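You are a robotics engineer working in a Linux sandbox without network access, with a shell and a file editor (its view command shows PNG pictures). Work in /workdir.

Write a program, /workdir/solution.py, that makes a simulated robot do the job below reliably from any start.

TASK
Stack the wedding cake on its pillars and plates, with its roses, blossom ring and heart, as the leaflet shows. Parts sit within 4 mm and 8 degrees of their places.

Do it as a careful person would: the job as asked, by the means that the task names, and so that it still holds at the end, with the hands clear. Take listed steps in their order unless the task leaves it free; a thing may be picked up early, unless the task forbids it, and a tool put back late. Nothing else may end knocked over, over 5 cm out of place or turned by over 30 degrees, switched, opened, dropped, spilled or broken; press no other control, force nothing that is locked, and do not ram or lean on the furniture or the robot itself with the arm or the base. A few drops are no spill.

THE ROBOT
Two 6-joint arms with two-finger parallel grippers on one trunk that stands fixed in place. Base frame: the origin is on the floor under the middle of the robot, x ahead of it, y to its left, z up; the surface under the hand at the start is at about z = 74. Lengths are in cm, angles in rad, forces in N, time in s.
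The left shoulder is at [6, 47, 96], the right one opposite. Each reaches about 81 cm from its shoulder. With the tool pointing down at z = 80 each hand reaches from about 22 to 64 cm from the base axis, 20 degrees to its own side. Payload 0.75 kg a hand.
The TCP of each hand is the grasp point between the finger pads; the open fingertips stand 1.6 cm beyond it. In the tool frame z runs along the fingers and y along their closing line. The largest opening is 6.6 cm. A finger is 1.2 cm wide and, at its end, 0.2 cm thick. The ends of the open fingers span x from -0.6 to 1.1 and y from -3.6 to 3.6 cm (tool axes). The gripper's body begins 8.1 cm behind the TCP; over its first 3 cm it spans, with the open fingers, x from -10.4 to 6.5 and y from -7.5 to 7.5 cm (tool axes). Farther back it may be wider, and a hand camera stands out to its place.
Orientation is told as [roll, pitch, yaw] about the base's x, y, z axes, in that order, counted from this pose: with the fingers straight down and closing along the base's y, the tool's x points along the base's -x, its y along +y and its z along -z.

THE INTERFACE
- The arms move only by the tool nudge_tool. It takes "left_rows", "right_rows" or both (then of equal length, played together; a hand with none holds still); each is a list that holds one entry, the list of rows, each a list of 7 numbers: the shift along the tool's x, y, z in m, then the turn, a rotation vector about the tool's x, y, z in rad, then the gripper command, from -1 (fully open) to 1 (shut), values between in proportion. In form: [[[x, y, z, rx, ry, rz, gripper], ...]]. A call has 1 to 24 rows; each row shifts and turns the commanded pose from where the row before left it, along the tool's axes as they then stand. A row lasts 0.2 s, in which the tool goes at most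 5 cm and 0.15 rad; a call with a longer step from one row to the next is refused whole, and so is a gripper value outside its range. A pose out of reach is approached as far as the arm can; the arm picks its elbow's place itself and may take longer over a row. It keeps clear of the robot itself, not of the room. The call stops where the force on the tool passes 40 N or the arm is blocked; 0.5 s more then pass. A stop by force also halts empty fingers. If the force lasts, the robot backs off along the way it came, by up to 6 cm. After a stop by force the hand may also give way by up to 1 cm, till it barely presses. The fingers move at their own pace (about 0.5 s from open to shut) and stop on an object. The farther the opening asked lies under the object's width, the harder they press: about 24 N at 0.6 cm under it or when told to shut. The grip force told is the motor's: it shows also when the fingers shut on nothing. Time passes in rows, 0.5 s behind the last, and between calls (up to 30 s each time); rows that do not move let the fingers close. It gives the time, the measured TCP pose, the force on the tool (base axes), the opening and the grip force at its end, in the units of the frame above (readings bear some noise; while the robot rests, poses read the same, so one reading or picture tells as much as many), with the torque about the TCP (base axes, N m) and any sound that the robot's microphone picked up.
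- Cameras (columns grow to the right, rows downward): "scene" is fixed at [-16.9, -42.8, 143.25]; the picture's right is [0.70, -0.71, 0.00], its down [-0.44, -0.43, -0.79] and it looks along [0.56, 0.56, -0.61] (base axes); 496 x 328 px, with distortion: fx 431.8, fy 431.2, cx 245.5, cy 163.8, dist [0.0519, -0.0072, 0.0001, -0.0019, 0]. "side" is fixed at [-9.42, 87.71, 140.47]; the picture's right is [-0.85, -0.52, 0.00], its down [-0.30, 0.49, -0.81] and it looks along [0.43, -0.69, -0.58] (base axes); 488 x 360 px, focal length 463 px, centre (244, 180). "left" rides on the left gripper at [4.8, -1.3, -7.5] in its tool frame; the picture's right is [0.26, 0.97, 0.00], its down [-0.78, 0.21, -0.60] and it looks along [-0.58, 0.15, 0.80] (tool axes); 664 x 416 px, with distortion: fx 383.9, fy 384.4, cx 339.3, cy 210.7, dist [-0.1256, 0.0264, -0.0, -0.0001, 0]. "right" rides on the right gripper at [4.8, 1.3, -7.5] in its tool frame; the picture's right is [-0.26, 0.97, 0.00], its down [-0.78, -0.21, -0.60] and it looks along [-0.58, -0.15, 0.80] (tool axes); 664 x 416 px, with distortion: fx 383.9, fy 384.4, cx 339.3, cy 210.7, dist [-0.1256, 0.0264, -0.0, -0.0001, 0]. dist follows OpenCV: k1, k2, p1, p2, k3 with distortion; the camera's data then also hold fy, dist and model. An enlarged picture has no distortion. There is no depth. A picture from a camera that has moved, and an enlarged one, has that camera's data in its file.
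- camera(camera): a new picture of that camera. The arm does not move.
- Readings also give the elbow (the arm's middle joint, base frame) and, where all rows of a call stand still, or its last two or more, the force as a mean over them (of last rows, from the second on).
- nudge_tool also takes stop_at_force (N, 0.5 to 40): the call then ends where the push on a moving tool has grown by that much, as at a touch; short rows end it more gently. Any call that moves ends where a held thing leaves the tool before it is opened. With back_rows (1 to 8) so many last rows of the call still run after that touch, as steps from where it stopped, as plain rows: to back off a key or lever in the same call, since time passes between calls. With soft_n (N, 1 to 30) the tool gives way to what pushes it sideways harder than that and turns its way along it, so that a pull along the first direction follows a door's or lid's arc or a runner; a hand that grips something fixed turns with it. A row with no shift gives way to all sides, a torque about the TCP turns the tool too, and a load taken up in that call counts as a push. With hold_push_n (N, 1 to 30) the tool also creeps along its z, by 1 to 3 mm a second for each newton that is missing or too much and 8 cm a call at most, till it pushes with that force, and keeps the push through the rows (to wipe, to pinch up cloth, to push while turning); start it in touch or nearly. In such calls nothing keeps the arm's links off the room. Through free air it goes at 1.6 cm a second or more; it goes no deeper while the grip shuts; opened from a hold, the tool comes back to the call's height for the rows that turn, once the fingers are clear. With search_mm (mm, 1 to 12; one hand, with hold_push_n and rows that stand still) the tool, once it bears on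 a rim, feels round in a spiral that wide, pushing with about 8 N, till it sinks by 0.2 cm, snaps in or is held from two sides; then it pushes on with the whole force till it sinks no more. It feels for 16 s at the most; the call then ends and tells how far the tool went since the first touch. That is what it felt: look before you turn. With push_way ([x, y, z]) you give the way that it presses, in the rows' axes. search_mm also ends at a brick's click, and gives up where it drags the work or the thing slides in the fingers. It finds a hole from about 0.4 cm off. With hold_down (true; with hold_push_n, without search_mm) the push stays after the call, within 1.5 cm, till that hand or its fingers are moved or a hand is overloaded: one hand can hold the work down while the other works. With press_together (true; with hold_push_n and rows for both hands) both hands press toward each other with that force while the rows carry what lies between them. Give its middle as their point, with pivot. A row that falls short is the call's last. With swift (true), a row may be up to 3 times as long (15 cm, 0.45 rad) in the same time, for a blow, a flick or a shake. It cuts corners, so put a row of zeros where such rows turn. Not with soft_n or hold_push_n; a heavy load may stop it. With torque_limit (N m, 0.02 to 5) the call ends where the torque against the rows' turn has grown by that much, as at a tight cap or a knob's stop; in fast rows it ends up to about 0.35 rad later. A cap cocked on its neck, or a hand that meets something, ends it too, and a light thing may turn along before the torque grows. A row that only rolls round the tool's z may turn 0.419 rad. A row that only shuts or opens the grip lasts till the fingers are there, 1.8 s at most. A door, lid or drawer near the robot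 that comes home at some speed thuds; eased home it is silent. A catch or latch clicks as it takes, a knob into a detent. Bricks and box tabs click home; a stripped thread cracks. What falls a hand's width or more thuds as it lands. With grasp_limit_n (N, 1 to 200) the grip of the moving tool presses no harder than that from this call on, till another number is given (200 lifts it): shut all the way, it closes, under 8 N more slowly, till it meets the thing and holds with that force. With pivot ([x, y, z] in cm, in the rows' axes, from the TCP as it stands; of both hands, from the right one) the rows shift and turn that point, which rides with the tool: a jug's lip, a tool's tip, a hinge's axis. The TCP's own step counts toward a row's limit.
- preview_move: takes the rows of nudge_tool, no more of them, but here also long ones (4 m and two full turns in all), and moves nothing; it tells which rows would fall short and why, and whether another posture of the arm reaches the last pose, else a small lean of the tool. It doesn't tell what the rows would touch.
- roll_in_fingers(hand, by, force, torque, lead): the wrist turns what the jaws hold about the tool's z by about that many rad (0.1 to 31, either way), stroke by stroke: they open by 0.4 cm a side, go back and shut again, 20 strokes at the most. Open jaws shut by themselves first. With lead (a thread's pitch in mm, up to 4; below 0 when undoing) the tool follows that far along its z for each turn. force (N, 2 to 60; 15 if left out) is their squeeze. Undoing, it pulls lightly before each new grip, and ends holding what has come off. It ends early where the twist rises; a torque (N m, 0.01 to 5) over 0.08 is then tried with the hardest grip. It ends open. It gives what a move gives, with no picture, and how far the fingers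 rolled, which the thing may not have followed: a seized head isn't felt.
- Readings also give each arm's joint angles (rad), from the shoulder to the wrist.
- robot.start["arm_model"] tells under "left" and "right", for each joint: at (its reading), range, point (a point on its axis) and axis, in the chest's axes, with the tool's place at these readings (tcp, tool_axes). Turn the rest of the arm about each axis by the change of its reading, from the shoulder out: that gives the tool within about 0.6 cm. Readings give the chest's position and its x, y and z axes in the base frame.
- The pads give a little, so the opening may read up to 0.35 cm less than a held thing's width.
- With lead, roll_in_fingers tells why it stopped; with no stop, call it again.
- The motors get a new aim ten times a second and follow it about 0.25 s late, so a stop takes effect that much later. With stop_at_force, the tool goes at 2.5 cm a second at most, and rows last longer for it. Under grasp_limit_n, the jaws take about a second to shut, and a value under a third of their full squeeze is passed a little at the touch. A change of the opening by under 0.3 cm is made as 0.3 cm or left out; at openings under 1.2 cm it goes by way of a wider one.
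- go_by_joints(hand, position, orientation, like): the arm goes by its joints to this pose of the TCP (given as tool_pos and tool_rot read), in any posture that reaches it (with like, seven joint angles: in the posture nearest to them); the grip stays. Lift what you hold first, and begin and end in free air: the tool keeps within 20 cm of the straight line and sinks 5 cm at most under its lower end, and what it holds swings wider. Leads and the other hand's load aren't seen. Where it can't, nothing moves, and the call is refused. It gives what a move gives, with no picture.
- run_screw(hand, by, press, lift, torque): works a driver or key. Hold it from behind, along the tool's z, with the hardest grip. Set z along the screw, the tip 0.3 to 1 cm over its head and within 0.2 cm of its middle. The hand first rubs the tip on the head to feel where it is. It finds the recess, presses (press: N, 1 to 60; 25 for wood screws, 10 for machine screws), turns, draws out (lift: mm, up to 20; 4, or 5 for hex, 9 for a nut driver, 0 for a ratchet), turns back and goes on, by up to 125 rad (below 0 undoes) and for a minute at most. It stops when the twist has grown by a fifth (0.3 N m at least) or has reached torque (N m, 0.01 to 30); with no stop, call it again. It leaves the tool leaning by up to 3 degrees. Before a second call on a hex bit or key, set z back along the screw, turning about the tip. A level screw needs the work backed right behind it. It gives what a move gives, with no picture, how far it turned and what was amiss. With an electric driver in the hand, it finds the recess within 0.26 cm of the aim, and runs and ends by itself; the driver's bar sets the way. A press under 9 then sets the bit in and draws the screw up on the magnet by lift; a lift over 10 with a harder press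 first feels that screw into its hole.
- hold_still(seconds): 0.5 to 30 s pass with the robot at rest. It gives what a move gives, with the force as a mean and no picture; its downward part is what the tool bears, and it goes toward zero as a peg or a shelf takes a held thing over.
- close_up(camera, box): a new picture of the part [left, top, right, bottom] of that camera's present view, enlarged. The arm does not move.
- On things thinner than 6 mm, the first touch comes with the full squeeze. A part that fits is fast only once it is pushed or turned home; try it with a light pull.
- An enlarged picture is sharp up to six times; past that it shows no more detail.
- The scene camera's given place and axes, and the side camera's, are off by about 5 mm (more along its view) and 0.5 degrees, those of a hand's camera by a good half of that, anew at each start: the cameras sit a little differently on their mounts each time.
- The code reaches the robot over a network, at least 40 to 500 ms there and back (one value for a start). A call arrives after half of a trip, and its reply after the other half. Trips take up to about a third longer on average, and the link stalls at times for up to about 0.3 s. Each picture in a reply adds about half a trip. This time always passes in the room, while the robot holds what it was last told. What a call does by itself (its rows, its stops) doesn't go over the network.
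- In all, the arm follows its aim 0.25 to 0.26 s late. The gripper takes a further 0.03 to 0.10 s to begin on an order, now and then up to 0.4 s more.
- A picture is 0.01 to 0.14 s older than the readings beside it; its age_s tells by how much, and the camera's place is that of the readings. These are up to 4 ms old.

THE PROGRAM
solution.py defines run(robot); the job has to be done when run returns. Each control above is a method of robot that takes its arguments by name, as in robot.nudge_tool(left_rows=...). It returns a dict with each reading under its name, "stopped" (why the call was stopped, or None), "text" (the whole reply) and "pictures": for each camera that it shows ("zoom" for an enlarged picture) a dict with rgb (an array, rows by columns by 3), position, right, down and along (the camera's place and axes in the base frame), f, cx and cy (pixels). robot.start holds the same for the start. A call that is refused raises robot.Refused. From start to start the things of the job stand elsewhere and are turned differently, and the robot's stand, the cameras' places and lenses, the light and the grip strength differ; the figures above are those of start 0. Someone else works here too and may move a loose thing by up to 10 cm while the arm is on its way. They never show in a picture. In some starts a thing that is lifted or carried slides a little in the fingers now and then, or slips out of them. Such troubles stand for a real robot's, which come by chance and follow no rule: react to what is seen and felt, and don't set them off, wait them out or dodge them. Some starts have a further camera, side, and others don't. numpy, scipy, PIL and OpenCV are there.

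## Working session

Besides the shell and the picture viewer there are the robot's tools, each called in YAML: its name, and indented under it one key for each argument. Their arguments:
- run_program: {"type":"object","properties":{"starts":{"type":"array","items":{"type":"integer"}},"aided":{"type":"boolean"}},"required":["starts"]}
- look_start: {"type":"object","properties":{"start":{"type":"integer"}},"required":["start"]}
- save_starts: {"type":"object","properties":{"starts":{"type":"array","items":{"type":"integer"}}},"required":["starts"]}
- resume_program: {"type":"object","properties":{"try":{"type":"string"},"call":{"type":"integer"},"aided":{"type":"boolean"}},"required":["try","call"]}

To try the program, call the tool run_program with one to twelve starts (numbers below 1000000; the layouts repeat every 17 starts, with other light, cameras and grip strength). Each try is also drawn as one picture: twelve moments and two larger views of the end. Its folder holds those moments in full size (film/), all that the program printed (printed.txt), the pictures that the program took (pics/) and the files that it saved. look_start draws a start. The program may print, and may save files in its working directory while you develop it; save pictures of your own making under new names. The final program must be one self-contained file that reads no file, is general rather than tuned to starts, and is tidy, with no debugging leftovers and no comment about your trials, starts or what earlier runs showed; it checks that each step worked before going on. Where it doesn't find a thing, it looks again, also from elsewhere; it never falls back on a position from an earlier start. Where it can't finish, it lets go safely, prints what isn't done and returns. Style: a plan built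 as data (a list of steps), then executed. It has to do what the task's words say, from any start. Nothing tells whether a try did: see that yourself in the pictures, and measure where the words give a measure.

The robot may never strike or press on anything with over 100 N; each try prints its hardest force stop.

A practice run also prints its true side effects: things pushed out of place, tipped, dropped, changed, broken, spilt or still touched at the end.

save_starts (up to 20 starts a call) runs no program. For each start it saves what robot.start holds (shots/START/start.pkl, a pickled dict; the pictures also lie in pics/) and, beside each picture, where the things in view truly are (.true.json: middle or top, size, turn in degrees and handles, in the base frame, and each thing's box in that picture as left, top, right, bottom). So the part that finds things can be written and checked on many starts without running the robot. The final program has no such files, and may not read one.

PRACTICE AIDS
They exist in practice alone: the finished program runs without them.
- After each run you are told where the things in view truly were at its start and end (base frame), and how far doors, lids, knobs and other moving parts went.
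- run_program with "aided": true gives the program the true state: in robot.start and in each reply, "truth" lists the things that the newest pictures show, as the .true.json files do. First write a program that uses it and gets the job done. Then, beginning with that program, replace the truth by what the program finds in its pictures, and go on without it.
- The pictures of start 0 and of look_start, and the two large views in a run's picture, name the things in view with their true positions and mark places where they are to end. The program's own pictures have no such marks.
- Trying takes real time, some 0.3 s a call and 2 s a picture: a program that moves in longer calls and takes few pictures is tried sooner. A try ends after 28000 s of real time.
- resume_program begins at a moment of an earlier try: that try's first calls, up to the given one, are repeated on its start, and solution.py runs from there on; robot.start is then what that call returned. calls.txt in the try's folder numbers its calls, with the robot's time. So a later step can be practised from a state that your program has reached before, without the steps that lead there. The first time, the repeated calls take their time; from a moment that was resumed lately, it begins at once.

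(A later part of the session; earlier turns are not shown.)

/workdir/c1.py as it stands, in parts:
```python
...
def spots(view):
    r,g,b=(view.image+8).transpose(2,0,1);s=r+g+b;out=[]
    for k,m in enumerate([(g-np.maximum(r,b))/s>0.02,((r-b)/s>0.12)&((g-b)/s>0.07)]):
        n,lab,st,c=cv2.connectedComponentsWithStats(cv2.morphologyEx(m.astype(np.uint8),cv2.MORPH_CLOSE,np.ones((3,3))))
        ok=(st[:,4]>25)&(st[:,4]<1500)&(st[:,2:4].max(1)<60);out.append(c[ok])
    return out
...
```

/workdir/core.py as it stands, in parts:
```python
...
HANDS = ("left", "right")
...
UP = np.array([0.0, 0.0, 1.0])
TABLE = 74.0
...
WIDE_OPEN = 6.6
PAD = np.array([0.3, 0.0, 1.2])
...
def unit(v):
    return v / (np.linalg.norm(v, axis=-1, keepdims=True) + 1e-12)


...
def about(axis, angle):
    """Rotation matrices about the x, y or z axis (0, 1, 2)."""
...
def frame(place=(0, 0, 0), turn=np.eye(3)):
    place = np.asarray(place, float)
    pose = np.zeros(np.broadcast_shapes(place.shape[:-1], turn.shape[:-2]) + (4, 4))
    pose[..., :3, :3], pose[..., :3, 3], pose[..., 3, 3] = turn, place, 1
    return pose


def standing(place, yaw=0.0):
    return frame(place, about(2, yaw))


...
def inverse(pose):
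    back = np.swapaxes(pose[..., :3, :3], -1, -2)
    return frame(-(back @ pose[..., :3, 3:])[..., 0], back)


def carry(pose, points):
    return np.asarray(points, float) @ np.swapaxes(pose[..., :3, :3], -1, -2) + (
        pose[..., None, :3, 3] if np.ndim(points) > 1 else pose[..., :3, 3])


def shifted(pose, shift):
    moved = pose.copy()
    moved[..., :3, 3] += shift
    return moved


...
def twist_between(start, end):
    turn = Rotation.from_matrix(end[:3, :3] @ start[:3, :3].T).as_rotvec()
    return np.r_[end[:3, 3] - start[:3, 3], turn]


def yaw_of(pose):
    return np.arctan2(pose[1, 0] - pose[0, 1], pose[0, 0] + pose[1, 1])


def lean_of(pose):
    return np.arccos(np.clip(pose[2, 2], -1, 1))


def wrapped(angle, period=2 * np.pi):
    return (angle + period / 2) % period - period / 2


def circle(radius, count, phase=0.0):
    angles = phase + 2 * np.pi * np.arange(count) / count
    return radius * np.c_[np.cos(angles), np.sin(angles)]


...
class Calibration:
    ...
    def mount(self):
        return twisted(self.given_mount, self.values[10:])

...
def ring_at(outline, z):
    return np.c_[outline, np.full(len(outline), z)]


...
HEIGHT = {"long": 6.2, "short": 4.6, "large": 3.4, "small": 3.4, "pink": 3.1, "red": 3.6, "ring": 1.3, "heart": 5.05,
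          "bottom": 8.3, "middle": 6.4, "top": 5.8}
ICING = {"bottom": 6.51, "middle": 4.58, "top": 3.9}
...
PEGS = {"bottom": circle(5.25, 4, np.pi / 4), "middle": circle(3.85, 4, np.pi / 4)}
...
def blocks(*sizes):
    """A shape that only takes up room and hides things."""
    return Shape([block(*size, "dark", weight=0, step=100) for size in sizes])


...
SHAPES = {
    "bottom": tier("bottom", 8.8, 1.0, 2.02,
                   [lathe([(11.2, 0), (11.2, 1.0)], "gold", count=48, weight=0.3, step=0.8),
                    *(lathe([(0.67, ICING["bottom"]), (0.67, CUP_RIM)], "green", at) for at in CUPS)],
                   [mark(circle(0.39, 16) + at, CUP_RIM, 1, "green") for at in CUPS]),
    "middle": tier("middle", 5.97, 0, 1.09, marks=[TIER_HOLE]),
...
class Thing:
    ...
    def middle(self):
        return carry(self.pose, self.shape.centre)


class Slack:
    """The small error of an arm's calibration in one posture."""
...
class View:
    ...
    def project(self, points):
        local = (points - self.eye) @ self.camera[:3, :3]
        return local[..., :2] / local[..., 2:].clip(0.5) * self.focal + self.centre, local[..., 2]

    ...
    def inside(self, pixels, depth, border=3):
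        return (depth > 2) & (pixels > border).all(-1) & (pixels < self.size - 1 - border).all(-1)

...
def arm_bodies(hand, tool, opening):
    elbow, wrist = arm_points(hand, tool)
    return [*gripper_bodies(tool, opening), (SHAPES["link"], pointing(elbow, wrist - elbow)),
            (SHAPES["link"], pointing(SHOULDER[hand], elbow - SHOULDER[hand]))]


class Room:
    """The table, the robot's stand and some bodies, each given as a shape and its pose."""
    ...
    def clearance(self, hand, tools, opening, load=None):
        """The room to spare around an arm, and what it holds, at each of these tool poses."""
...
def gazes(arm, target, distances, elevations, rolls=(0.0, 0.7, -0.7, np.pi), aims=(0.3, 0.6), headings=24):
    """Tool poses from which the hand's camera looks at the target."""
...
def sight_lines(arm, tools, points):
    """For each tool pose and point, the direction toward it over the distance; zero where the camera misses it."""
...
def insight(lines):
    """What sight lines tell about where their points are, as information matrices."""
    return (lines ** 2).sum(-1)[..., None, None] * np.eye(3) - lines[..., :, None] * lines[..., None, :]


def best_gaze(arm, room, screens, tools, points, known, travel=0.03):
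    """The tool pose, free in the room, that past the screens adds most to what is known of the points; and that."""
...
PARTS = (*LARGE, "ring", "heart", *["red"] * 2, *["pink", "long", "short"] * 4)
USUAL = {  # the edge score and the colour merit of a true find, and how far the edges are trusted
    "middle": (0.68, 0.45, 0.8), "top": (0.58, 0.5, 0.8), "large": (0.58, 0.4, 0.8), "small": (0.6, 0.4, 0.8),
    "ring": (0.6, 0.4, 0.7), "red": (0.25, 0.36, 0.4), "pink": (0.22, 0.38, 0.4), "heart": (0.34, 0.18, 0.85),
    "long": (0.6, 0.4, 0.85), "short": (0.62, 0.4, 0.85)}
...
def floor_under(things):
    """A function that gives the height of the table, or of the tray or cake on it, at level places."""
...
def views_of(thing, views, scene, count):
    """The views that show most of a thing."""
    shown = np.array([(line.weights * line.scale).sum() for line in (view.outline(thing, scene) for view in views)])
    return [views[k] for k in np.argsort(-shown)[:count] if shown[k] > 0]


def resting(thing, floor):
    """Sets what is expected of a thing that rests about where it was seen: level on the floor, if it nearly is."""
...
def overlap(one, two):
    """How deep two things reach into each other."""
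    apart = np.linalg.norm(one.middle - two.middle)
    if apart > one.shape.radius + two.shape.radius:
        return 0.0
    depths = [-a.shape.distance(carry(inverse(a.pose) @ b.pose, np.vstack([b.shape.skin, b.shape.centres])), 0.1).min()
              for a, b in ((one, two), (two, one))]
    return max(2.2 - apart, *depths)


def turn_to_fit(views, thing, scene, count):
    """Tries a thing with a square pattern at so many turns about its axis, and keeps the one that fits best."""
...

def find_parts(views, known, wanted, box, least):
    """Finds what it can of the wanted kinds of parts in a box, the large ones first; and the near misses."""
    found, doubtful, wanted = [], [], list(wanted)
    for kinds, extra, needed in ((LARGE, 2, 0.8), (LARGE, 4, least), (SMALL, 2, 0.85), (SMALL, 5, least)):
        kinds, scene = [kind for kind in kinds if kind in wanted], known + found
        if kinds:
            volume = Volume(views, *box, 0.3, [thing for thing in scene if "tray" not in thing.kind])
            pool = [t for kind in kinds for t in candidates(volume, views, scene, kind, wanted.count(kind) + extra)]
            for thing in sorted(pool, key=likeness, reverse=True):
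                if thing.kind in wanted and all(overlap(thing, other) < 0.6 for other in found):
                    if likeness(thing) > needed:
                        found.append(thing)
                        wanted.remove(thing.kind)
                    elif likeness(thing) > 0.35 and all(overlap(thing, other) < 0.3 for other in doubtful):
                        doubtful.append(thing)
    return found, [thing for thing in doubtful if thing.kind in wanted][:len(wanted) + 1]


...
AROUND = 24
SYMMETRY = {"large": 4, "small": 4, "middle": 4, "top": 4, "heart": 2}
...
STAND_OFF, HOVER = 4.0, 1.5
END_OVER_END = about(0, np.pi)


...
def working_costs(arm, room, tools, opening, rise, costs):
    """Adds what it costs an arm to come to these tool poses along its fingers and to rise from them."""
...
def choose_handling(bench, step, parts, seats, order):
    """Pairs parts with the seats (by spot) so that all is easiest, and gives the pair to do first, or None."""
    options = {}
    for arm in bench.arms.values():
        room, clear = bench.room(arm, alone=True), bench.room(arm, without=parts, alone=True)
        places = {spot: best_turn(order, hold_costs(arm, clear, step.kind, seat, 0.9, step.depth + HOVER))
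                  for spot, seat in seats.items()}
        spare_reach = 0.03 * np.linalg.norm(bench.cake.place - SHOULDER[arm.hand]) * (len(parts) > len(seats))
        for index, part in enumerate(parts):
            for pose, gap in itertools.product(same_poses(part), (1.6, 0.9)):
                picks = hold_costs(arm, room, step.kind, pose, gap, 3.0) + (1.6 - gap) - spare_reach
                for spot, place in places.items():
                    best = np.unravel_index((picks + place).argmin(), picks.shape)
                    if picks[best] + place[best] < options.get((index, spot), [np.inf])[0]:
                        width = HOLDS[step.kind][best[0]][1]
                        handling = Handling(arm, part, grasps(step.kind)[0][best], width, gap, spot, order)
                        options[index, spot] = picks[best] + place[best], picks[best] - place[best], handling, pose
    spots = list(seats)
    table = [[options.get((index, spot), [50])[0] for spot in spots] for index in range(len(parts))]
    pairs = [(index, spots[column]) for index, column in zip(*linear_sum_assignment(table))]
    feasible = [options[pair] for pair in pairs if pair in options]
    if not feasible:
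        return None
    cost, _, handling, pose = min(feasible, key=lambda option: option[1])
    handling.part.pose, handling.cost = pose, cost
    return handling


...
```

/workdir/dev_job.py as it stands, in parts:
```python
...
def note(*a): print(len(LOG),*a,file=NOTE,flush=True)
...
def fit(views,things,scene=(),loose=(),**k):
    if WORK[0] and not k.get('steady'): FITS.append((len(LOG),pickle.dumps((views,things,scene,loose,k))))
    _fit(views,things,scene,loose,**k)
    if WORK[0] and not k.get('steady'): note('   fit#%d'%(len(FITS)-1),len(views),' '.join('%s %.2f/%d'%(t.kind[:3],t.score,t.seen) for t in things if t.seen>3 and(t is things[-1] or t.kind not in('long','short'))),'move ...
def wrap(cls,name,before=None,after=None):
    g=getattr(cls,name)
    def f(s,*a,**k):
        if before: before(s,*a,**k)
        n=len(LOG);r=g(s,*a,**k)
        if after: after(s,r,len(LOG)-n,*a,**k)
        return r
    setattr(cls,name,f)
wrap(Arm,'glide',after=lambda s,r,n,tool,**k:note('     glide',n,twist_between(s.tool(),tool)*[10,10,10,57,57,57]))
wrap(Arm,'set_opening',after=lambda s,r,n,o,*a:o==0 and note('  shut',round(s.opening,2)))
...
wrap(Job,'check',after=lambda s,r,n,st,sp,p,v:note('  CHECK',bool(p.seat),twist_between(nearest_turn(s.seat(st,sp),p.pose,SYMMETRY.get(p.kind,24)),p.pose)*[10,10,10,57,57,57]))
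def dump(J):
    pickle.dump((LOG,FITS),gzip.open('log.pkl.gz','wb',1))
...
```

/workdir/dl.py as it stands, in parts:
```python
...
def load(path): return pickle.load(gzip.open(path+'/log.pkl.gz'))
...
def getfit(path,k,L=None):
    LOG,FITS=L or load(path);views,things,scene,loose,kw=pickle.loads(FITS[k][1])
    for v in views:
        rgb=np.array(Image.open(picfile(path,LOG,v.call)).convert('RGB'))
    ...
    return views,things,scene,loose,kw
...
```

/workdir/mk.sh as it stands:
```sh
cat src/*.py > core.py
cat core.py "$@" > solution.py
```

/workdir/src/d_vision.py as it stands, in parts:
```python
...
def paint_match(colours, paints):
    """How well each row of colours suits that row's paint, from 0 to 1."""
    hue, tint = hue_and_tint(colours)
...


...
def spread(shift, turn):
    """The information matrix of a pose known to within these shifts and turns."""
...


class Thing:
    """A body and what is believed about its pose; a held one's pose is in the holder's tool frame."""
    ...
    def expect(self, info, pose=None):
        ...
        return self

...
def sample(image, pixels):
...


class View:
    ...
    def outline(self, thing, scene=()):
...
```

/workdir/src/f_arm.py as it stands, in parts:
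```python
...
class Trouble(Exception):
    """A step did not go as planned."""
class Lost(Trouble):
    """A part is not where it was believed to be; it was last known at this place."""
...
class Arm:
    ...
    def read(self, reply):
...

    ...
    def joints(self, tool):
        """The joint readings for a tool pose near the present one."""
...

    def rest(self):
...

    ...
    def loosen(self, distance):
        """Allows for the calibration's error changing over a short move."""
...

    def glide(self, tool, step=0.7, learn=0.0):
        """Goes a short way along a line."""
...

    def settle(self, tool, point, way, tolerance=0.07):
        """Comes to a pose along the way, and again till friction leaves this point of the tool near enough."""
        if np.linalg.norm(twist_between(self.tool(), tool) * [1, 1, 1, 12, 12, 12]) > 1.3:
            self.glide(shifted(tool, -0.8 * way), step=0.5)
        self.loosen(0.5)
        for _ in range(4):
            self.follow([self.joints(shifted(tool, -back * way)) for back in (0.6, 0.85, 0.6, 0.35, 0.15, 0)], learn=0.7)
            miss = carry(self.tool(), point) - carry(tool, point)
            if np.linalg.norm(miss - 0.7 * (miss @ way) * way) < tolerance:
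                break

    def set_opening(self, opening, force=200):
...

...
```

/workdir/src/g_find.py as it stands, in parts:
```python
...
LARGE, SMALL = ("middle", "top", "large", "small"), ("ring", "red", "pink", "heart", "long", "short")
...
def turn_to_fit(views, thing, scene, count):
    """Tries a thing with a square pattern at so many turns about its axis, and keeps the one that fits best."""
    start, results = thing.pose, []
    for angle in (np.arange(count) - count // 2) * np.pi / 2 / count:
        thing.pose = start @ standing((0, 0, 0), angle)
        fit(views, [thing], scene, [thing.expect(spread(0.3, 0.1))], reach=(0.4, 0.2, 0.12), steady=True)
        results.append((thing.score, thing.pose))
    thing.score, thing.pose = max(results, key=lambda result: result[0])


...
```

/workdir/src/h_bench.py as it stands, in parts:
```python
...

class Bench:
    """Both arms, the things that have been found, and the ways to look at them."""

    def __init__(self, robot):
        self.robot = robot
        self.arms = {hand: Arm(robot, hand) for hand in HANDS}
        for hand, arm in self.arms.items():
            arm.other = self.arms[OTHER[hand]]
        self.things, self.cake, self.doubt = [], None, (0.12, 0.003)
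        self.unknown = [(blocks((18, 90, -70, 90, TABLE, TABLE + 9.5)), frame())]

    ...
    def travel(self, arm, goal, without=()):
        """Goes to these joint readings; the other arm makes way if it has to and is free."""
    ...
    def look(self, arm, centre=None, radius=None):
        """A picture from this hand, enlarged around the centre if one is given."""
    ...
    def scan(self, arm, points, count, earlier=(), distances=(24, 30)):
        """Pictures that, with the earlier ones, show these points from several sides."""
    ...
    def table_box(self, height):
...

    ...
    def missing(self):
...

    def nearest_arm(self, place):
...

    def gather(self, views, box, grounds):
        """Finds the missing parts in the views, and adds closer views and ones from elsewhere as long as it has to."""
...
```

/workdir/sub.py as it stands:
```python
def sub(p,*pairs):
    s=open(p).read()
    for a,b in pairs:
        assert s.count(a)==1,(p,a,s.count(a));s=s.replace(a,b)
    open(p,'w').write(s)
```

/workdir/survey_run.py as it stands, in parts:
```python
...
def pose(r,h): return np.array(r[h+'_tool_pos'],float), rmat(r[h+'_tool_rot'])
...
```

```bash
cd /workdir; cat >> src/d_vision.py <<'E'


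def fit_from(guesses, views, thing, scene, info, **options):
    """Fits a thing from each of these poses and keeps the best result, an earlier one if they are nearly alike."""
    results = []
    for guess in guesses:
        thing.pose = guess
        fit(views, [thing], scene, [thing.expect(info)], steady=True, **options)
        results.append((thing.score * (1 if results else 1.04), thing.score, thing.pose))
    _, thing.score, thing.pose = max(results, key=lambda result: result[0])


def colour_share(views, thing, scene):
    """How much of a thing's visible outline has the thing's paint just inside it."""
    lines = [(view, view.outline(thing, scene)) for view in views]
    matches = [paint_match(sample(view.image, line.pixels - 0.28 * line.scale[:, None] * line.normals)[:, 0], line.paints)
               for view, line in lines if len(line.paints)]
    return np.concatenate(matches).mean() if matches else 0.0
E
cat > /tmp/e.py <<'E'
import sys,re;sys.path.insert(0,'/workdir')
from sub import sub
sub('src/g_find.py',('''    start, results = thing.pose, []
    for angle in (np.arange(count) - count // 2) * np.pi / 2 / count:
        thing.pose = start @ standing((0, 0, 0), angle)
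        fit(views, [thing], scene, [thing.expect(spread(0.3, 0.1))], reach=(0.4, 0.2, 0.12), steady=True)
        results.append((thing.score, thing.pose))
    thing.score, thing.pose = max(results, key=lambda result: result[0])
''','''    guesses = thing.pose @ standing((0, 0, 0), wrapped(np.arange(count) * np.pi / 2 / count, np.pi / 2))
    fit_from(guesses, views, thing, scene, spread(0.3, 0.1), reach=(0.4, 0.2, 0.12))
'''))
sub('src/d_vision.py',('''line.normals)[:, 0], line.paints)''','''line.normals), line.paints)'''))
E
python3 /tmp/e.py; sh mk.sh dev_job.py; cat > t21.py <<'E'
from dl import *
# presence statistics: true part after release / at pre-grasp, and the same hypothesis in views where it is absent
for path in sys.argv[1:]:
    L=load(path);N=[l.split() for l in open(path+'/notes.txt')];picks=[];checks=[];firsts=[]
    for i,l in enumerate(N):
        if l[1]=='PICK':
            f=[int(m[1][4:]) for m in N[i:] if m[1].startswith('fit#')];picks.append(f[0]);firsts.append(f[1])
        if l[1]=='CHECK': checks.append(int(N[i-1][1][4:]))
    for p,f,c in zip(picks,firsts,checks):
        v,th,sc,lo,kw=getfit(path,p,L);fit(v,th,sc,lo,**kw);t=th[-1];s='%-6s pick %.2f/%2d c%.2f'%(t.kind,t.score,t.seen,colour_share(v,t,sc))
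        t.pose=shifted(t.pose,[0,3.0 if t.kind not in LARGE else 4,0]);t.expect(t.info);fit(v,th,sc,lo,**kw);s+=' off %.2f c%.2f'%(t.score,colour_share(v,t,sc))
        v,th,sc,lo,kw=getfit(path,c,L);fit(v,th,sc,lo,**kw);t=th[-1];s+=' | check %.2f/%2d c%.2f'%(t.score,t.seen,colour_share(v,t,sc));pose=t.pose
        v,th,sc,lo,kw=getfit(path,f,L);fit(v,th,sc,lo,**kw);t=th[-1];s+=' | held %.2f/%2d c%.2f'%(t.score,t.seen,colour_share(v,t,sc))
        if t.kind in('pink','red','heart','ring'):
            g=Thing(t.kind,pose).expect(spread(0.15,0.05));fit(v[:2],[g],sc,[g],steady=True,slide=0.3);s+=' | absent %.2f/%2d c%.2f'%(g.score,g.seen,colour_share(v[:2],g,sc))
        print(s)
E
python3 t21.py runs/016_start0 runs/016_start6
```

```text
pink   pick 0.21/ 4 c0.74 off 0.06 c0.13 | check 0.38/ 4 c0.81 | held 0.74/22 c0.79 | absent 0.38/ 6 c0.14
pink   pick 0.18/ 4 c0.68 off 0.05 c0.11 | check 0.48/ 6 c0.72 | held 0.69/22 c0.74 | absent 0.37/ 6 c0.09
pink   pick 0.33/ 2 c0.92 off 0.07 c0.19 | check 0.48/ 5 c0.73 | held 0.55/20 c0.76 | absent 0.25/ 6 c0.20
pink   pick 0.18/ 4 c0.77 off 0.03 c0.04 | check 0.43/ 5 c0.77 | held 0.66/24 c0.78 | absent 0.41/ 6 c0.13
red    pick 0.19/ 2 c0.44 off 0.08 c0.31 | check 0.33/ 3 c0.90 | held 0.56/23 c0.80 | absent 0.08/ 3 c0.15
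long   pick 0.68/19 c1.00 off 0.15 c0.38 | check 0.72/28 c1.00 | held 0.71/31 c1.00
long   pick 0.69/18 c1.00 off 0.19 c0.50 | check 0.73/32 c1.00 | held 0.72/37 c1.00
long   pick 0.77/19 c1.00 off 0.16 c0.41 | check 0.74/33 c1.00 | held 0.76/38 c1.00
long   pick 0.71/19 c1.00 off 0.23 c0.92 | check 0.73/34 c0.97 | held 0.74/48 c1.00
large  pick 0.72/18 c1.00 off 0.22 c0.92 | check 0.54/37 c1.00 | held 0.72/54 c1.00
middle pick 0.77/23 c0.97 off 0.03 c0.20 | check 0.75/45 c0.96 | held 0.50/50 c0.74
red    pick 0.23/ 4 c0.82 off 0.05 c0.22 | check 0.37/ 4 c0.93 | held 0.65/23 c0.83 | absent 0.27/ 6 c0.05
short  pick 0.73/18 c0.97 off 0.65 c0.90 | check 0.77/30 c1.00 | held 0.77/38 c1.00
short  pick 0.71/17 c0.96 off 0.24 c0.96 | check 0.76/29 c0.99 | held 0.75/32 c1.00
short  pick 0.69/18 c0.98 off 0.15 c0.57 | check 0.68/23 c1.00 | held 0.73/25 c1.00
short  pick 0.69/18 c1.00 off 0.13 c0.65 | check 0.72/31 c1.00 | held 0.73/32 c0.98
small  pick 0.70/17 c1.00 off 0.07 c0.96 | check 0.74/34 c1.00 | held 0.73/33 c1.00
top    pick 0.71/13 c0.90 off 0.08 c0.36 | check 0.68/23 c0.94 | held 0.56/32 c0.87
ring   pick 0.92/10 c1.00 off 0.30 c1.00 | check 0.40/13 c1.00 | held 0.76/31 c0.88 | absent 0.21/11 c0.56
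heart  pick 0.45/10 c0.60 off 0.14 c0.32 | check 0.52/20 c0.74 | held 0.66/34 c0.94 | absent 0.08/22 c0.13
pink   pick 0.30/ 3 c0.86 off 0.03 c0.07 | check 0.38/ 6 c0.70 | held 0.69/19 c0.75 | absent 0.31/ 6 c0.06
pink   pick 0.34/ 2 c0.91 off 0.06 c0.06 | check 0.29/ 4 c0.72 | held 0.61/20 c0.74 | absent 0.36/ 6 c0.12
pink   pick 0.21/ 4 c0.69 off 0.05 c0.05 | check 0.44/ 4 c0.79 | held 0.58/19 c0.72 | absent 0.43/ 6 c0.18
pink   pick 0.19/ 5 c0.61 off 0.04 c0.08 | check 0.34/ 6 c0.74 | held 0.71/19 c0.79 | absent 0.44/ 6 c0.23
red    pick 0.34/ 2 c0.74 off 0.07 c0.29 | check 0.33/ 5 c0.79 | held 0.50/21 c0.74 | absent 0.24/ 6 c0.19
long   pick 0.78/19 c1.00 off 0.09 c0.28 | check 0.72/32 c1.00 | held 0.76/40 c1.00
long   pick 0.75/19 c1.00 off 0.28 c0.93 | check 0.68/33 c1.00 | held 0.77/46 c1.00
long   pick 0.76/19 c1.00 off 0.16 c0.55 | check 0.73/36 c1.00 | held 0.69/45 c1.00
long   pick 0.74/20 c1.00 off 0.22 c0.52 | check 0.77/32 c1.00 | held 0.76/38 c0.98
large  pick 0.74/18 c1.00 off 0.10 c0.76 | check 0.73/37 c1.00 | held 0.78/52 c1.00
middle pick 0.81/23 c0.92 off 0.02 c0.18 | check 0.72/37 c0.92 | held 0.71/34 c0.90
red    pick 0.27/ 3 c0.83 off 0.05 c0.08 | check 0.27/ 3 c0.72 | held 0.58/17 c0.76 | absent 0.23/ 5 c0.02
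short  pick 0.73/18 c1.00 off 0.23 c0.70 | check 0.66/35 c1.00 | held 0.79/37 c1.00
short  pick 0.73/16 c1.00 off 0.16 c0.58 | check 0.71/28 c1.00 | held 0.79/32 c1.00
short  pick 0.72/18 c1.00 off 0.23 c0.73 | check 0.71/26 c1.00 | held 0.69/27 c0.99
short  pick 0.75/18 c0.99 off 0.16 c0.61 | check 0.76/36 c1.00 | held 0.75/37 c1.00
small  pick 0.78/17 c1.00 off 0.11 c0.77 | check 0.78/35 c1.00 | held 0.73/54 c1.00
top    pick 0.75/13 c0.94 off 0.10 c0.38 | check 0.70/23 c0.92 | held 0.58/46 c0.81
ring   pick 0.86/11 c0.85 off 0.19 c0.82 | check 0.65/13 c0.86 | held 0.71/32 c0.91 | absent 0.14/ 5 c0.18
heart  pick 0.44/10 c0.60 off 0.22 c0.37 | check 0.50/15 c0.78 | held 0.59/21 c0.77 | absent 0.05/20 c0.02
```

```bash
cd /workdir; cat > src/j_job.py <<'E'


# ---------------------------------------------------------------- the job

FIRM_GRIP, GENTLE_GRIP = 200, 15
PLAIN_EDGES = ("bottom", "middle", "top", "large", "small", "long", "short")


def nearest_turn(seat, pose, order):
    """The seat, turned about its axis toward the pose in steps that look the same (any turn, for a round part)."""
    yaw = yaw_of(inverse(seat) @ pose)
    return seat @ standing((0, 0, 0), yaw if order == AROUND else yaw - wrapped(yaw, 2 * np.pi / order))


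def apart(one, two):
    """How unlike two poses are, in cm, with a turn counted at the length of a hand."""
    return np.linalg.norm(twist_between(one, two) * [1, 1, 1, 12, 12, 12])


class Job(Bench):
    """Carries out the steps of the plan."""

    def stacked(self):
        return [self.cake] + [thing for thing in self.things if thing.seat]

    def seat(self, step, spot, near=None):
        """A part's pose when it is in place, turned like a pose near it; a plate's lies over the pillars as they stand."""
        support = next(thing for thing in self.stacked() if thing.kind == step.support)
        seat = standing(carry(support.pose, [*step.spots[spot], step.height]), yaw_of(support.pose))
        tops = [carry(thing.pose, HEIGHT[thing.kind] * UP) for thing in self.things
                if thing.seat and thing.kind in ("long", "short") and thing.seat[0].support == step.support]
        if step.kind in ("large", "small") and len(tops) == 4:
            seat[:2, 3] = np.mean(tops, 0)[:2]
        if step.kind == "heart":
            seat = standing(seat[:3, 3], np.pi / 2 + wrapped(yaw_of(self.cake.pose), np.pi / 2))
        return seat if near is None else nearest_turn(seat, near, SYMMETRY.get(step.kind, AROUND))

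    def shows(self, views, part):
        """Whether a part that has just been fitted to these views is really there."""
        return part.score > 0.6 * USUAL[part.kind][0] and colour_share(views, part, self.things) > 0.38

    def measure(self, views, parts=(), slide=0.0):
        """Fits these parts and what is stacked to the views; the bottom tier is the anchor."""
        loose = [thing for thing in self.stacked()[1:] if thing.kind in PLAIN_EDGES and thing not in parts]
        for thing in loose:
            thing.expect(spread([0.07, 0.07, 0.03], [0.008, 0.008, 0.02]), self.seat(*thing.seat, thing.pose))
        fit(views, [self.cake, *loose, *parts], self.things, [*loose, *parts], slide=slide)

    def watch(self, handling, step):
        """The other hand's picture of the seat."""
        watcher, seat = handling.arm.other, self.seat(step, handling.spot)
        return self.look(watcher, carry(seat, step.depth * UP), 3.0 + SHAPES[step.kind].radius)

    def observe(self, handling, step, earlier=()):
        """Measures the held part over its seat with both cameras. Returns the views and the part's seat."""
        arm, part = handling.arm, handling.part
        arm.other.loosen(0.0)
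        views = [*earlier, self.watch(handling, step), self.look(arm)]
        usual, before = part.score, part.pose
        self.measure(views, [part.expect(spread(0.1, 0.04))], slide=0.0 if earlier else 0.3)
        if part.score < 0.75 * usual:
            part.pose, views = before, views[-2:]
            self.regain(views, part)
        return views, self.seat(step, handling.spot, arm.tool() @ part.pose)

    def regain(self, views, part):
        """Finds how a part lies in the fingers, where it may have slid or swung."""
        loosely, start = spread([0.3, 0.12, 0.3], [0.04, 0.12, 0.05]), part.pose
        self.measure(views, [part.expect(loosely)], slide=0.8)
        swings = [frame(PAD, about(1, angle)) @ frame(-PAD) @ start for angle in (0.2, -0.2, 0.45, -0.45)]
        fit_from([part.pose, *swings], views, part, self.things, loosely, slide=0.8)
        if part.kind in LARGE:
            turn_to_fit(views, part, self.things, 7)
        self.measure(views, [part.expect(loosely)], slide=0.3)

    def vantages(self, arm, step, seat):
        """Two tool poses from which the other hand sees the held part over its seat; the better one comes last."""
        watcher, hover = arm.other, shifted(seat, (step.depth + 0.5) * UP) @ inverse(arm.held.pose)
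        entry = carry(seat, (step.depth + 0.25) * UP)
        points = entry + ring_at(PEGS[step.support] @ seat[:2, :2].T if step.kind in ("large", "small") else circle(0.3, 3), 0.0)
        bodies = [(thing.shape, thing.pose) for thing in self.things if not thing.holder]
        bodies += [*arm_bodies(arm.hand, hover, arm.opening), (arm.held.shape, shifted(seat, (step.depth + HOVER) * UP))]
        screens = Room(bodies)
        room = Room(bodies + [body for shift in ([0, 0, 2.5], [0, 0, -step.depth - 0.5], -STAND_OFF * hover[:3, 2])
                              for body in arm_bodies(arm.hand, shifted(hover, shift), arm.opening + 1.6)])
        distances = np.array([14, 18, 24]) + (3 if step.kind in LARGE else 0)
        tools = gazes(watcher, entry - (step.depth > 2) * UP, distances, (6, 15, 27, 42), aims=(0.25, 0.5))
        known = np.eye(3) / 80 ** 2 + 0.3 * insight(sight_lines(arm, hover[None], points))[0]
        main, learnt = best_gaze(watcher, room, screens, tools, points, known, travel=0.01)
        if main is None:
            raise Trouble(f"the {watcher.hand} hand has nowhere to watch from")
        if step.kind == "top":
            points = points + (HOVER - 0.4) * UP
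            tools = gazes(watcher, points[0], (13, 16, 20), (-33, -25), aims=(0.25, 0.5))
        else:
            sights = unit(carry(np.r_[[main], tools], watcher.calibration.mount()[None, :3, 3])[:, 0] - entry)
            tools = tools[sights[1:] @ sights[0] < 0.9]
        second, _ = best_gaze(watcher, room, screens, tools, points, known + learnt, travel=0.01)
        return [main] if second is None else [second, main]

    def hover_pose(self, handling, step):
        """The easiest of the tool poses that hold the part, as it lies in the fingers, over its seat."""
        arm, order = handling.arm, SYMMETRY.get(step.kind, AROUND)
        seat = self.seat(step, handling.spot, arm.tool() @ arm.held.pose)
        tools = seat @ standing((0, 0, 0), np.arange(order) * 2 * np.pi / order) @ inverse(arm.held.pose)
        room = self.room(arm, alone=True, without=[arm.held])
        costs = working_costs(arm, room, tools, arm.opening + 0.9, step.depth + HOVER, np.zeros(order))
        if not np.isfinite(costs).any():
            raise Trouble(f"the {arm.hand} arm cannot bring the part to its place")
        hovers = shifted(tools, (step.depth + HOVER) * UP)
        efforts = abs(np.nan_to_num(arm.calibration.joints(hovers)) - arm.q).max(1)
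        return hovers[(costs + 0.1 * efforts + 0.6 * efforts.clip(0, 0.3)).argmin()]

    def pick(self, handling):
        """Looks at the part from close by, takes it and lifts it."""
        arm, part = handling.arm, handling.part
        back = frame([0, 0, -STAND_OFF])
        arm.set_opening(min(handling.width + 1.6, WIDE_OPEN))
        self.travel(arm, arm.calibration.joints(part.pose @ handling.grasp @ back))
        believed, view = part.place, self.look(arm)
        arm.slack.info = Slack().info
        level = lean_of(part.pose) < 0.03
        part.expect(spread([0.5, 0.5, 0.05], [0.01, 0.01, 0.05]) if level else spread([0.4, 0.4, 0.1], 0.04))
        fit([view], [part], self.things, [part], slide=0.8)
        if not self.shows([view], part) and all(np.linalg.norm(believed - place) > 0.7 for place in self.searched):
            raise Lost(part, believed)
        if handling.gap < 1.6:
            arm.set_opening(handling.width + handling.gap)
        tool = part.pose @ handling.grasp
        arm.settle(tool @ frame([0, 0, -2.0]), PAD, tool[:3, 2], tolerance=0.12)
        arm.glide(tool, step=0.4)
        arm.set_opening(0, FIRM_GRIP if part.kind in LARGE else GENTLE_GRIP)
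        if abs(arm.opening - handling.width) > 0.55 or arm.opening < 0.25:
            arm.set_opening(handling.width + handling.gap)
            arm.glide(tool @ back)
            raise Lost(part, believed)
        part.pose = inverse(arm.tool()) @ part.pose
        part.pose[1, 3] = inverse(handling.grasp)[1, 3]
        part.holder, arm.held = arm.hand, part
        arm.glide(shifted(arm.tool(), 3.0 * UP), step=0.5)

    def bring(self, handling, step):
        """Carries the held part over its seat and finds how it lies in the fingers. Returns the views of it."""
        arm, watcher, views = handling.arm, handling.arm.other, []
        for _ in range(3):
            hover = self.hover_pose(handling, step)
            if views and apart(arm.tool(), hover) < 3.0:
                break
            self.travel(arm, arm.calibration.joints(hover))
            views = []
            for tool in self.vantages(arm, step, self.seat(step, handling.spot, hover @ arm.held.pose)):
                if apart(watcher.tool(), tool) > 1.5:
                    self.travel(watcher, watcher.calibration.joints(tool))
                views.append(self.watch(handling, step))
            views.append(self.look(arm))
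            self.regain(views, handling.part)
        return views

    def line_up(self, handling, step, views):
        """Holds the part upright just over its seat, as both cameras see it. Tells whether that came about."""
        arm, part = handling.arm, handling.part
        seat = self.seat(step, handling.spot, arm.tool() @ part.pose)
        for attempt in range(5):
            arm.settle(shifted(seat, (step.depth + 0.55) * UP) @ inverse(part.pose), part.place, -UP)
            views, seat = self.observe(handling, step, views[:1])
            miss = twist_between(seat, arm.tool() @ part.pose)
            if np.linalg.norm(miss[:2]) < 0.1 + 0.02 * attempt and np.linalg.norm(miss[3:]) < 0.04 + 0.008 * attempt:
                return True
        return False

    def lower(self, handling, step):
        """Lowers the part straight into its seat, and lifts it again if it meets a rim. Tells whether it went in."""
        arm, part = handling.arm, handling.part
        seat = self.seat(step, handling.spot)
        for height in (step.depth - 0.8, 0.05) if step.depth > 1.5 else (0.05,):
            arm.glide(shifted(arm.tool(), (seat[2, 3] + height - carry(arm.tool(), part.place)[2]) * UP), step=0.25)
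            _, seat = self.observe(handling, step)
            miss = twist_between(seat, arm.tool() @ part.pose)
            if miss[2] > height + 0.45 or np.linalg.norm(miss[:2]) > 0.4 or np.linalg.norm(miss[3:]) > 0.17:
                arm.glide(shifted(arm.tool(), (step.depth + HOVER - miss[2]) * UP), step=0.4)
                return False
        return True

    def let_go(self, arm):
        """Opens the fingers as far as there is room for, and draws them back."""
        part, tool = arm.held, arm.tool()
        roomy = self.room(arm).clearance(arm.hand, tool[None], arm.opening + 1.8)[0] > 0.3
        part.pose, part.holder, arm.held = tool @ part.pose, None, None
        arm.set_opening(arm.opening + (1.8 if roomy else 1.0))
        arm.glide(tool @ frame([0, 0, -STAND_OFF]), step=0.5)

    def check(self, step, spot, part, views):
        """Marks a part as stacked if the views show it in its seat."""
        guesses = [self.seat(step, spot, part.pose), part.pose]
        self.measure(views, [part.expect(spread(0.15, 0.05))], slide=0.3)
        fit_from(guesses, views, part, self.things, spread(0.1, 0.05))
        if not self.shows(views, part):
            raise Lost(part, part.place)
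        miss = twist_between(part.pose, self.seat(step, spot, part.pose))
        if np.linalg.norm(miss[:3]) < 0.36 and np.linalg.norm(miss[3:]) < 0.125:
            part.seat = step, spot

    def place(self, handling, step):
        """Brings the held part into its seat, lets go and checks it."""
        for _ in range(4):
            if self.line_up(handling, step, self.bring(handling, step)) and self.lower(handling, step):
                self.let_go(handling.arm)
                handling.arm.other.loosen(0.0)
                return self.check(step, handling.spot, handling.part, [self.watch(handling, step), self.look(handling.arm)])
        raise Trouble(f"a part of {step.name} would not go into its seat")

    def advance(self, step, spots):
        """Brings one more part of this step to one of the free spots; one that lies on the cake goes first."""
        parts = [thing for thing in self.things if thing.kind == step.kind and not thing.seat]
        parts = [part for part in parts if part.middle[2] > TABLE + ICING["bottom"]] or parts
        seats = {spot: self.seat(step, spot) for spot in spots}
        handling = choose_handling(self, step, parts, seats, SYMMETRY.get(step.kind, AROUND))
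        if handling is None:
            raise Trouble(f"no hand can bring a part of {step.name} to its place")
        watcher = handling.arm.other
        if watcher.opening < WIDE_OPEN - 0.5:
            self.travel(watcher, watcher.rest())
            watcher.set_opening(WIDE_OPEN)
        self.pick(handling)
        self.place(handling, step)

    def search(self, lost):
        """Forgets a lost part, and looks for it around its last place, then all over the table."""
        self.things.remove(lost.part)
        self.searched.append(lost.place)
        for arm in self.arms.values():
            arm.held = None
        for arm in self.arms.values():
            self.travel(arm, arm.rest())
            arm.set_opening(WIDE_OPEN)
        self.look_around(lost.place)

    def free_spots(self, step):
        return [spot for spot in range(len(step.spots)) if all(thing.seat != (step, spot) for thing in self.things)]

    def perform(self, step):
        for _ in range(len(step.spots) + 6):
            if not self.free_spots(step):
                return
            try:
                self.advance(step, self.free_spots(step))
            except Lost as lost:
                self.search(lost)
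        raise Trouble(f"{step.name} would not go into place")
E
cat >> src/h_bench.py <<'E'

    def recheck(self, views):
        """Sets the views right by the things that they show, and forgets the loose parts that are not there."""
        anchors = [thing for thing in self.things if thing.kind not in ("leaflet", "pink", "red", "heart")]
        fit(views, anchors, self.things, reach=(0.6, 0.35, 0.2, 0.12))
        for part in [thing for thing in self.things if thing.kind in PARTS and not thing.seat]:
            some = views_of(part, views, self.things, 6)
            if sum(view.inside(*view.project(part.middle), 40) for view in some) > 2:
                fit(some, [part], self.things, [resting(part, floor_under(self.things))], steady=True)
                if not shows(some, part, self.things):
                    self.things.remove(part)

    def look_around(self, place):
        """Finds the missing parts near this place or, failing that, anywhere on the table."""
        self.unknown, views = [(LOW_THINGS, frame())], []
        points = place * [1, 1, 0] + np.vstack([ring_at(circle(radius, count), 0.0) for radius, count in ((3, 5), (7, 10), (11, 14))])
        points[:, 2] = floor_under(self.things)(points[:, :2]) + 1.5
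        low, high = self.table_box(7.2)
        near = np.maximum(low, place - [14, 14, 99]), np.minimum(high, place + [14, 14, 99])
        for grounds, box, count in (({self.nearest_arm(place).hand: points[points[:, 0] > 19.5]}, near, 7),
                                    ({hand: self.ground(hand) for hand in HANDS}, (low, high), 6)):
            for hand, ground in grounds.items():
                views += self.scan(self.arms[hand], ground, count, views)
            self.recheck(views)
            self.gather(views, box, grounds)
            if not self.missing():
                break
        self.unknown = []
E
cat > /tmp/e.py <<'E'
import sys,re;sys.path.insert(0,'/workdir')
from sub import sub
sub('src/j_job.py',('''    def shows(self, views, part):
        """Whether a part that has just been fitted to these views is really there."""
        return part.score > 0.6 * USUAL[part.kind][0] and colour_share(views, part, self.things) > 0.38

''',''),('self.shows([view], part)','shows([view], part, self.things)'),('self.shows(views, part)','shows(views, part, self.things)'),
('''def apart(one, two):
    """How unlike two poses are, in cm, with a turn counted at the length of a hand."""
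    return np.linalg.norm(twist_between(one, two) * [1, 1, 1, 12, 12, 12])


''',''))
sub('src/a_frames.py',('''def yaw_of(pose):''','''def apart(one, two):
    """How unlike two poses are, in cm, with a turn counted at the length of a hand."""
    return np.linalg.norm(twist_between(one, two) * [1, 1, 1, 12, 12, 12])


def yaw_of(pose):'''))
sub('src/f_arm.py',('np.linalg.norm(twist_between(self.tool(), tool) * [1, 1, 1, 12, 12, 12])','apart(self.tool(), tool)'))
sub('src/g_find.py',('''def find_parts(''','''def shows(views, part, scene):
    """Whether a part that has just been fitted to these views is really there."""
    return part.score > 0.6 * USUAL[part.kind][0] and colour_share(views, part, scene) > 0.38


def find_parts('''),('''    apart = np.linalg.norm(one.middle - two.middle)
    if apart > one''','''    between = np.linalg.norm(one.middle - two.middle)
    if between > one'''),('max(2.2 - apart','max(2.2 - between'))
sub('src/h_bench.py',('''class Bench:''','''LOW_THINGS = blocks((18, 90, -70, 90, TABLE, TABLE + 9.5))


class Bench:'''),('''        self.unknown = [(blocks((18, 90, -70, 90, TABLE, TABLE + 9.5)), frame())]''','''        self.unknown, self.searched = [(LOW_THINGS, frame())], []'''))
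sub('src/i_grasp.py',('''END_OVER_END = about(0, np.pi)
''',''),('''        spare_reach = 0.03''','''        if step.kind == "top":
            places = {spot: costs.max(-1, keepdims=True) for spot, costs in places.items()}
        spare_reach = 0.03'''))
s=open('dev_job.py').read()
a=s.index("wrap(Arm,'glide'");b=s.index('def dump')
s=s[:a]+'''MM=[10,10,10,57,57,57]
wrap(Arm,'glide',after=lambda s,r,n,tool,**k:note('     glide',twist_between(s.tool(),tool)*MM))
wrap(Arm,'settle',after=lambda s,r,n,tool,p,*a,**k:note('     settle',n,(carry(s.tool(),p)-carry(tool,p))*10))
wrap(Arm,'set_opening',after=lambda s,r,n,o,*a:o==0 and note('  shut',round(s.opening,2)))
wrap(Job,'pick',before=lambda s,h:note('PICK',h.part.kind,h.arm.hand,h.part.place,'lean %.0f'%np.degrees(lean_of(h.part.pose)),'tilt %.0f'%np.degrees(np.arccos(min(1,-h.grasp[2,2]))),'up'*bool(h.grasp[2,0]>0.01),'spot',h.spot,'gap',h.gap,'cost %.1f'%h.cost))
wrap(Job,'observe',after=lambda s,r,n,h,st,*a:note('   observe %.2f'%h.part.score,twist_between(r[1],h.arm.tool()@h.part.pose)*MM))
def _rg(s,v,p): s._p=p.pose
wrap(Job,'regain',before=_rg,after=lambda s,r,n,v,p:note('  regain %.2f'%p.score,'slid',(carry(p.pose@inverse(s._p),PAD)-PAD)*10,twist_between(s._p,p.pose)[3:]*57))
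wrap(Job,'line_up',after=lambda s,r,n,*a:r or note('  NOT LINED UP'))
wrap(Job,'lower',after=lambda s,r,n,*a:r or note('  JAM'))
wrap(Job,'search',before=lambda s,l:note('LOST',l.part.kind,l.place,'held' if l.part.holder else ''),after=lambda s,r,n,l:note('FOUND',[(t.kind,t.place,round(lean_of(t.pose)*57)) for t in s.things[-2:]],'missing',s.missing()))
wrap(Job,'check',after=lambda s,r,n,st,sp,p,v:note('  CHECK',bool(p.seat),'%.2f'%p.score,twist_between(s.seat(st,sp,p.pose),p.pose)*MM))
'''+s[b:]
open('dev_job.py','w').write(s)
E
python3 /tmp/e.py; sh mk.sh dev_job.py; python3 -m pyflakes core.py 2>/dev/null | head; python3 -c "import core"
```

```text
(no output)
```

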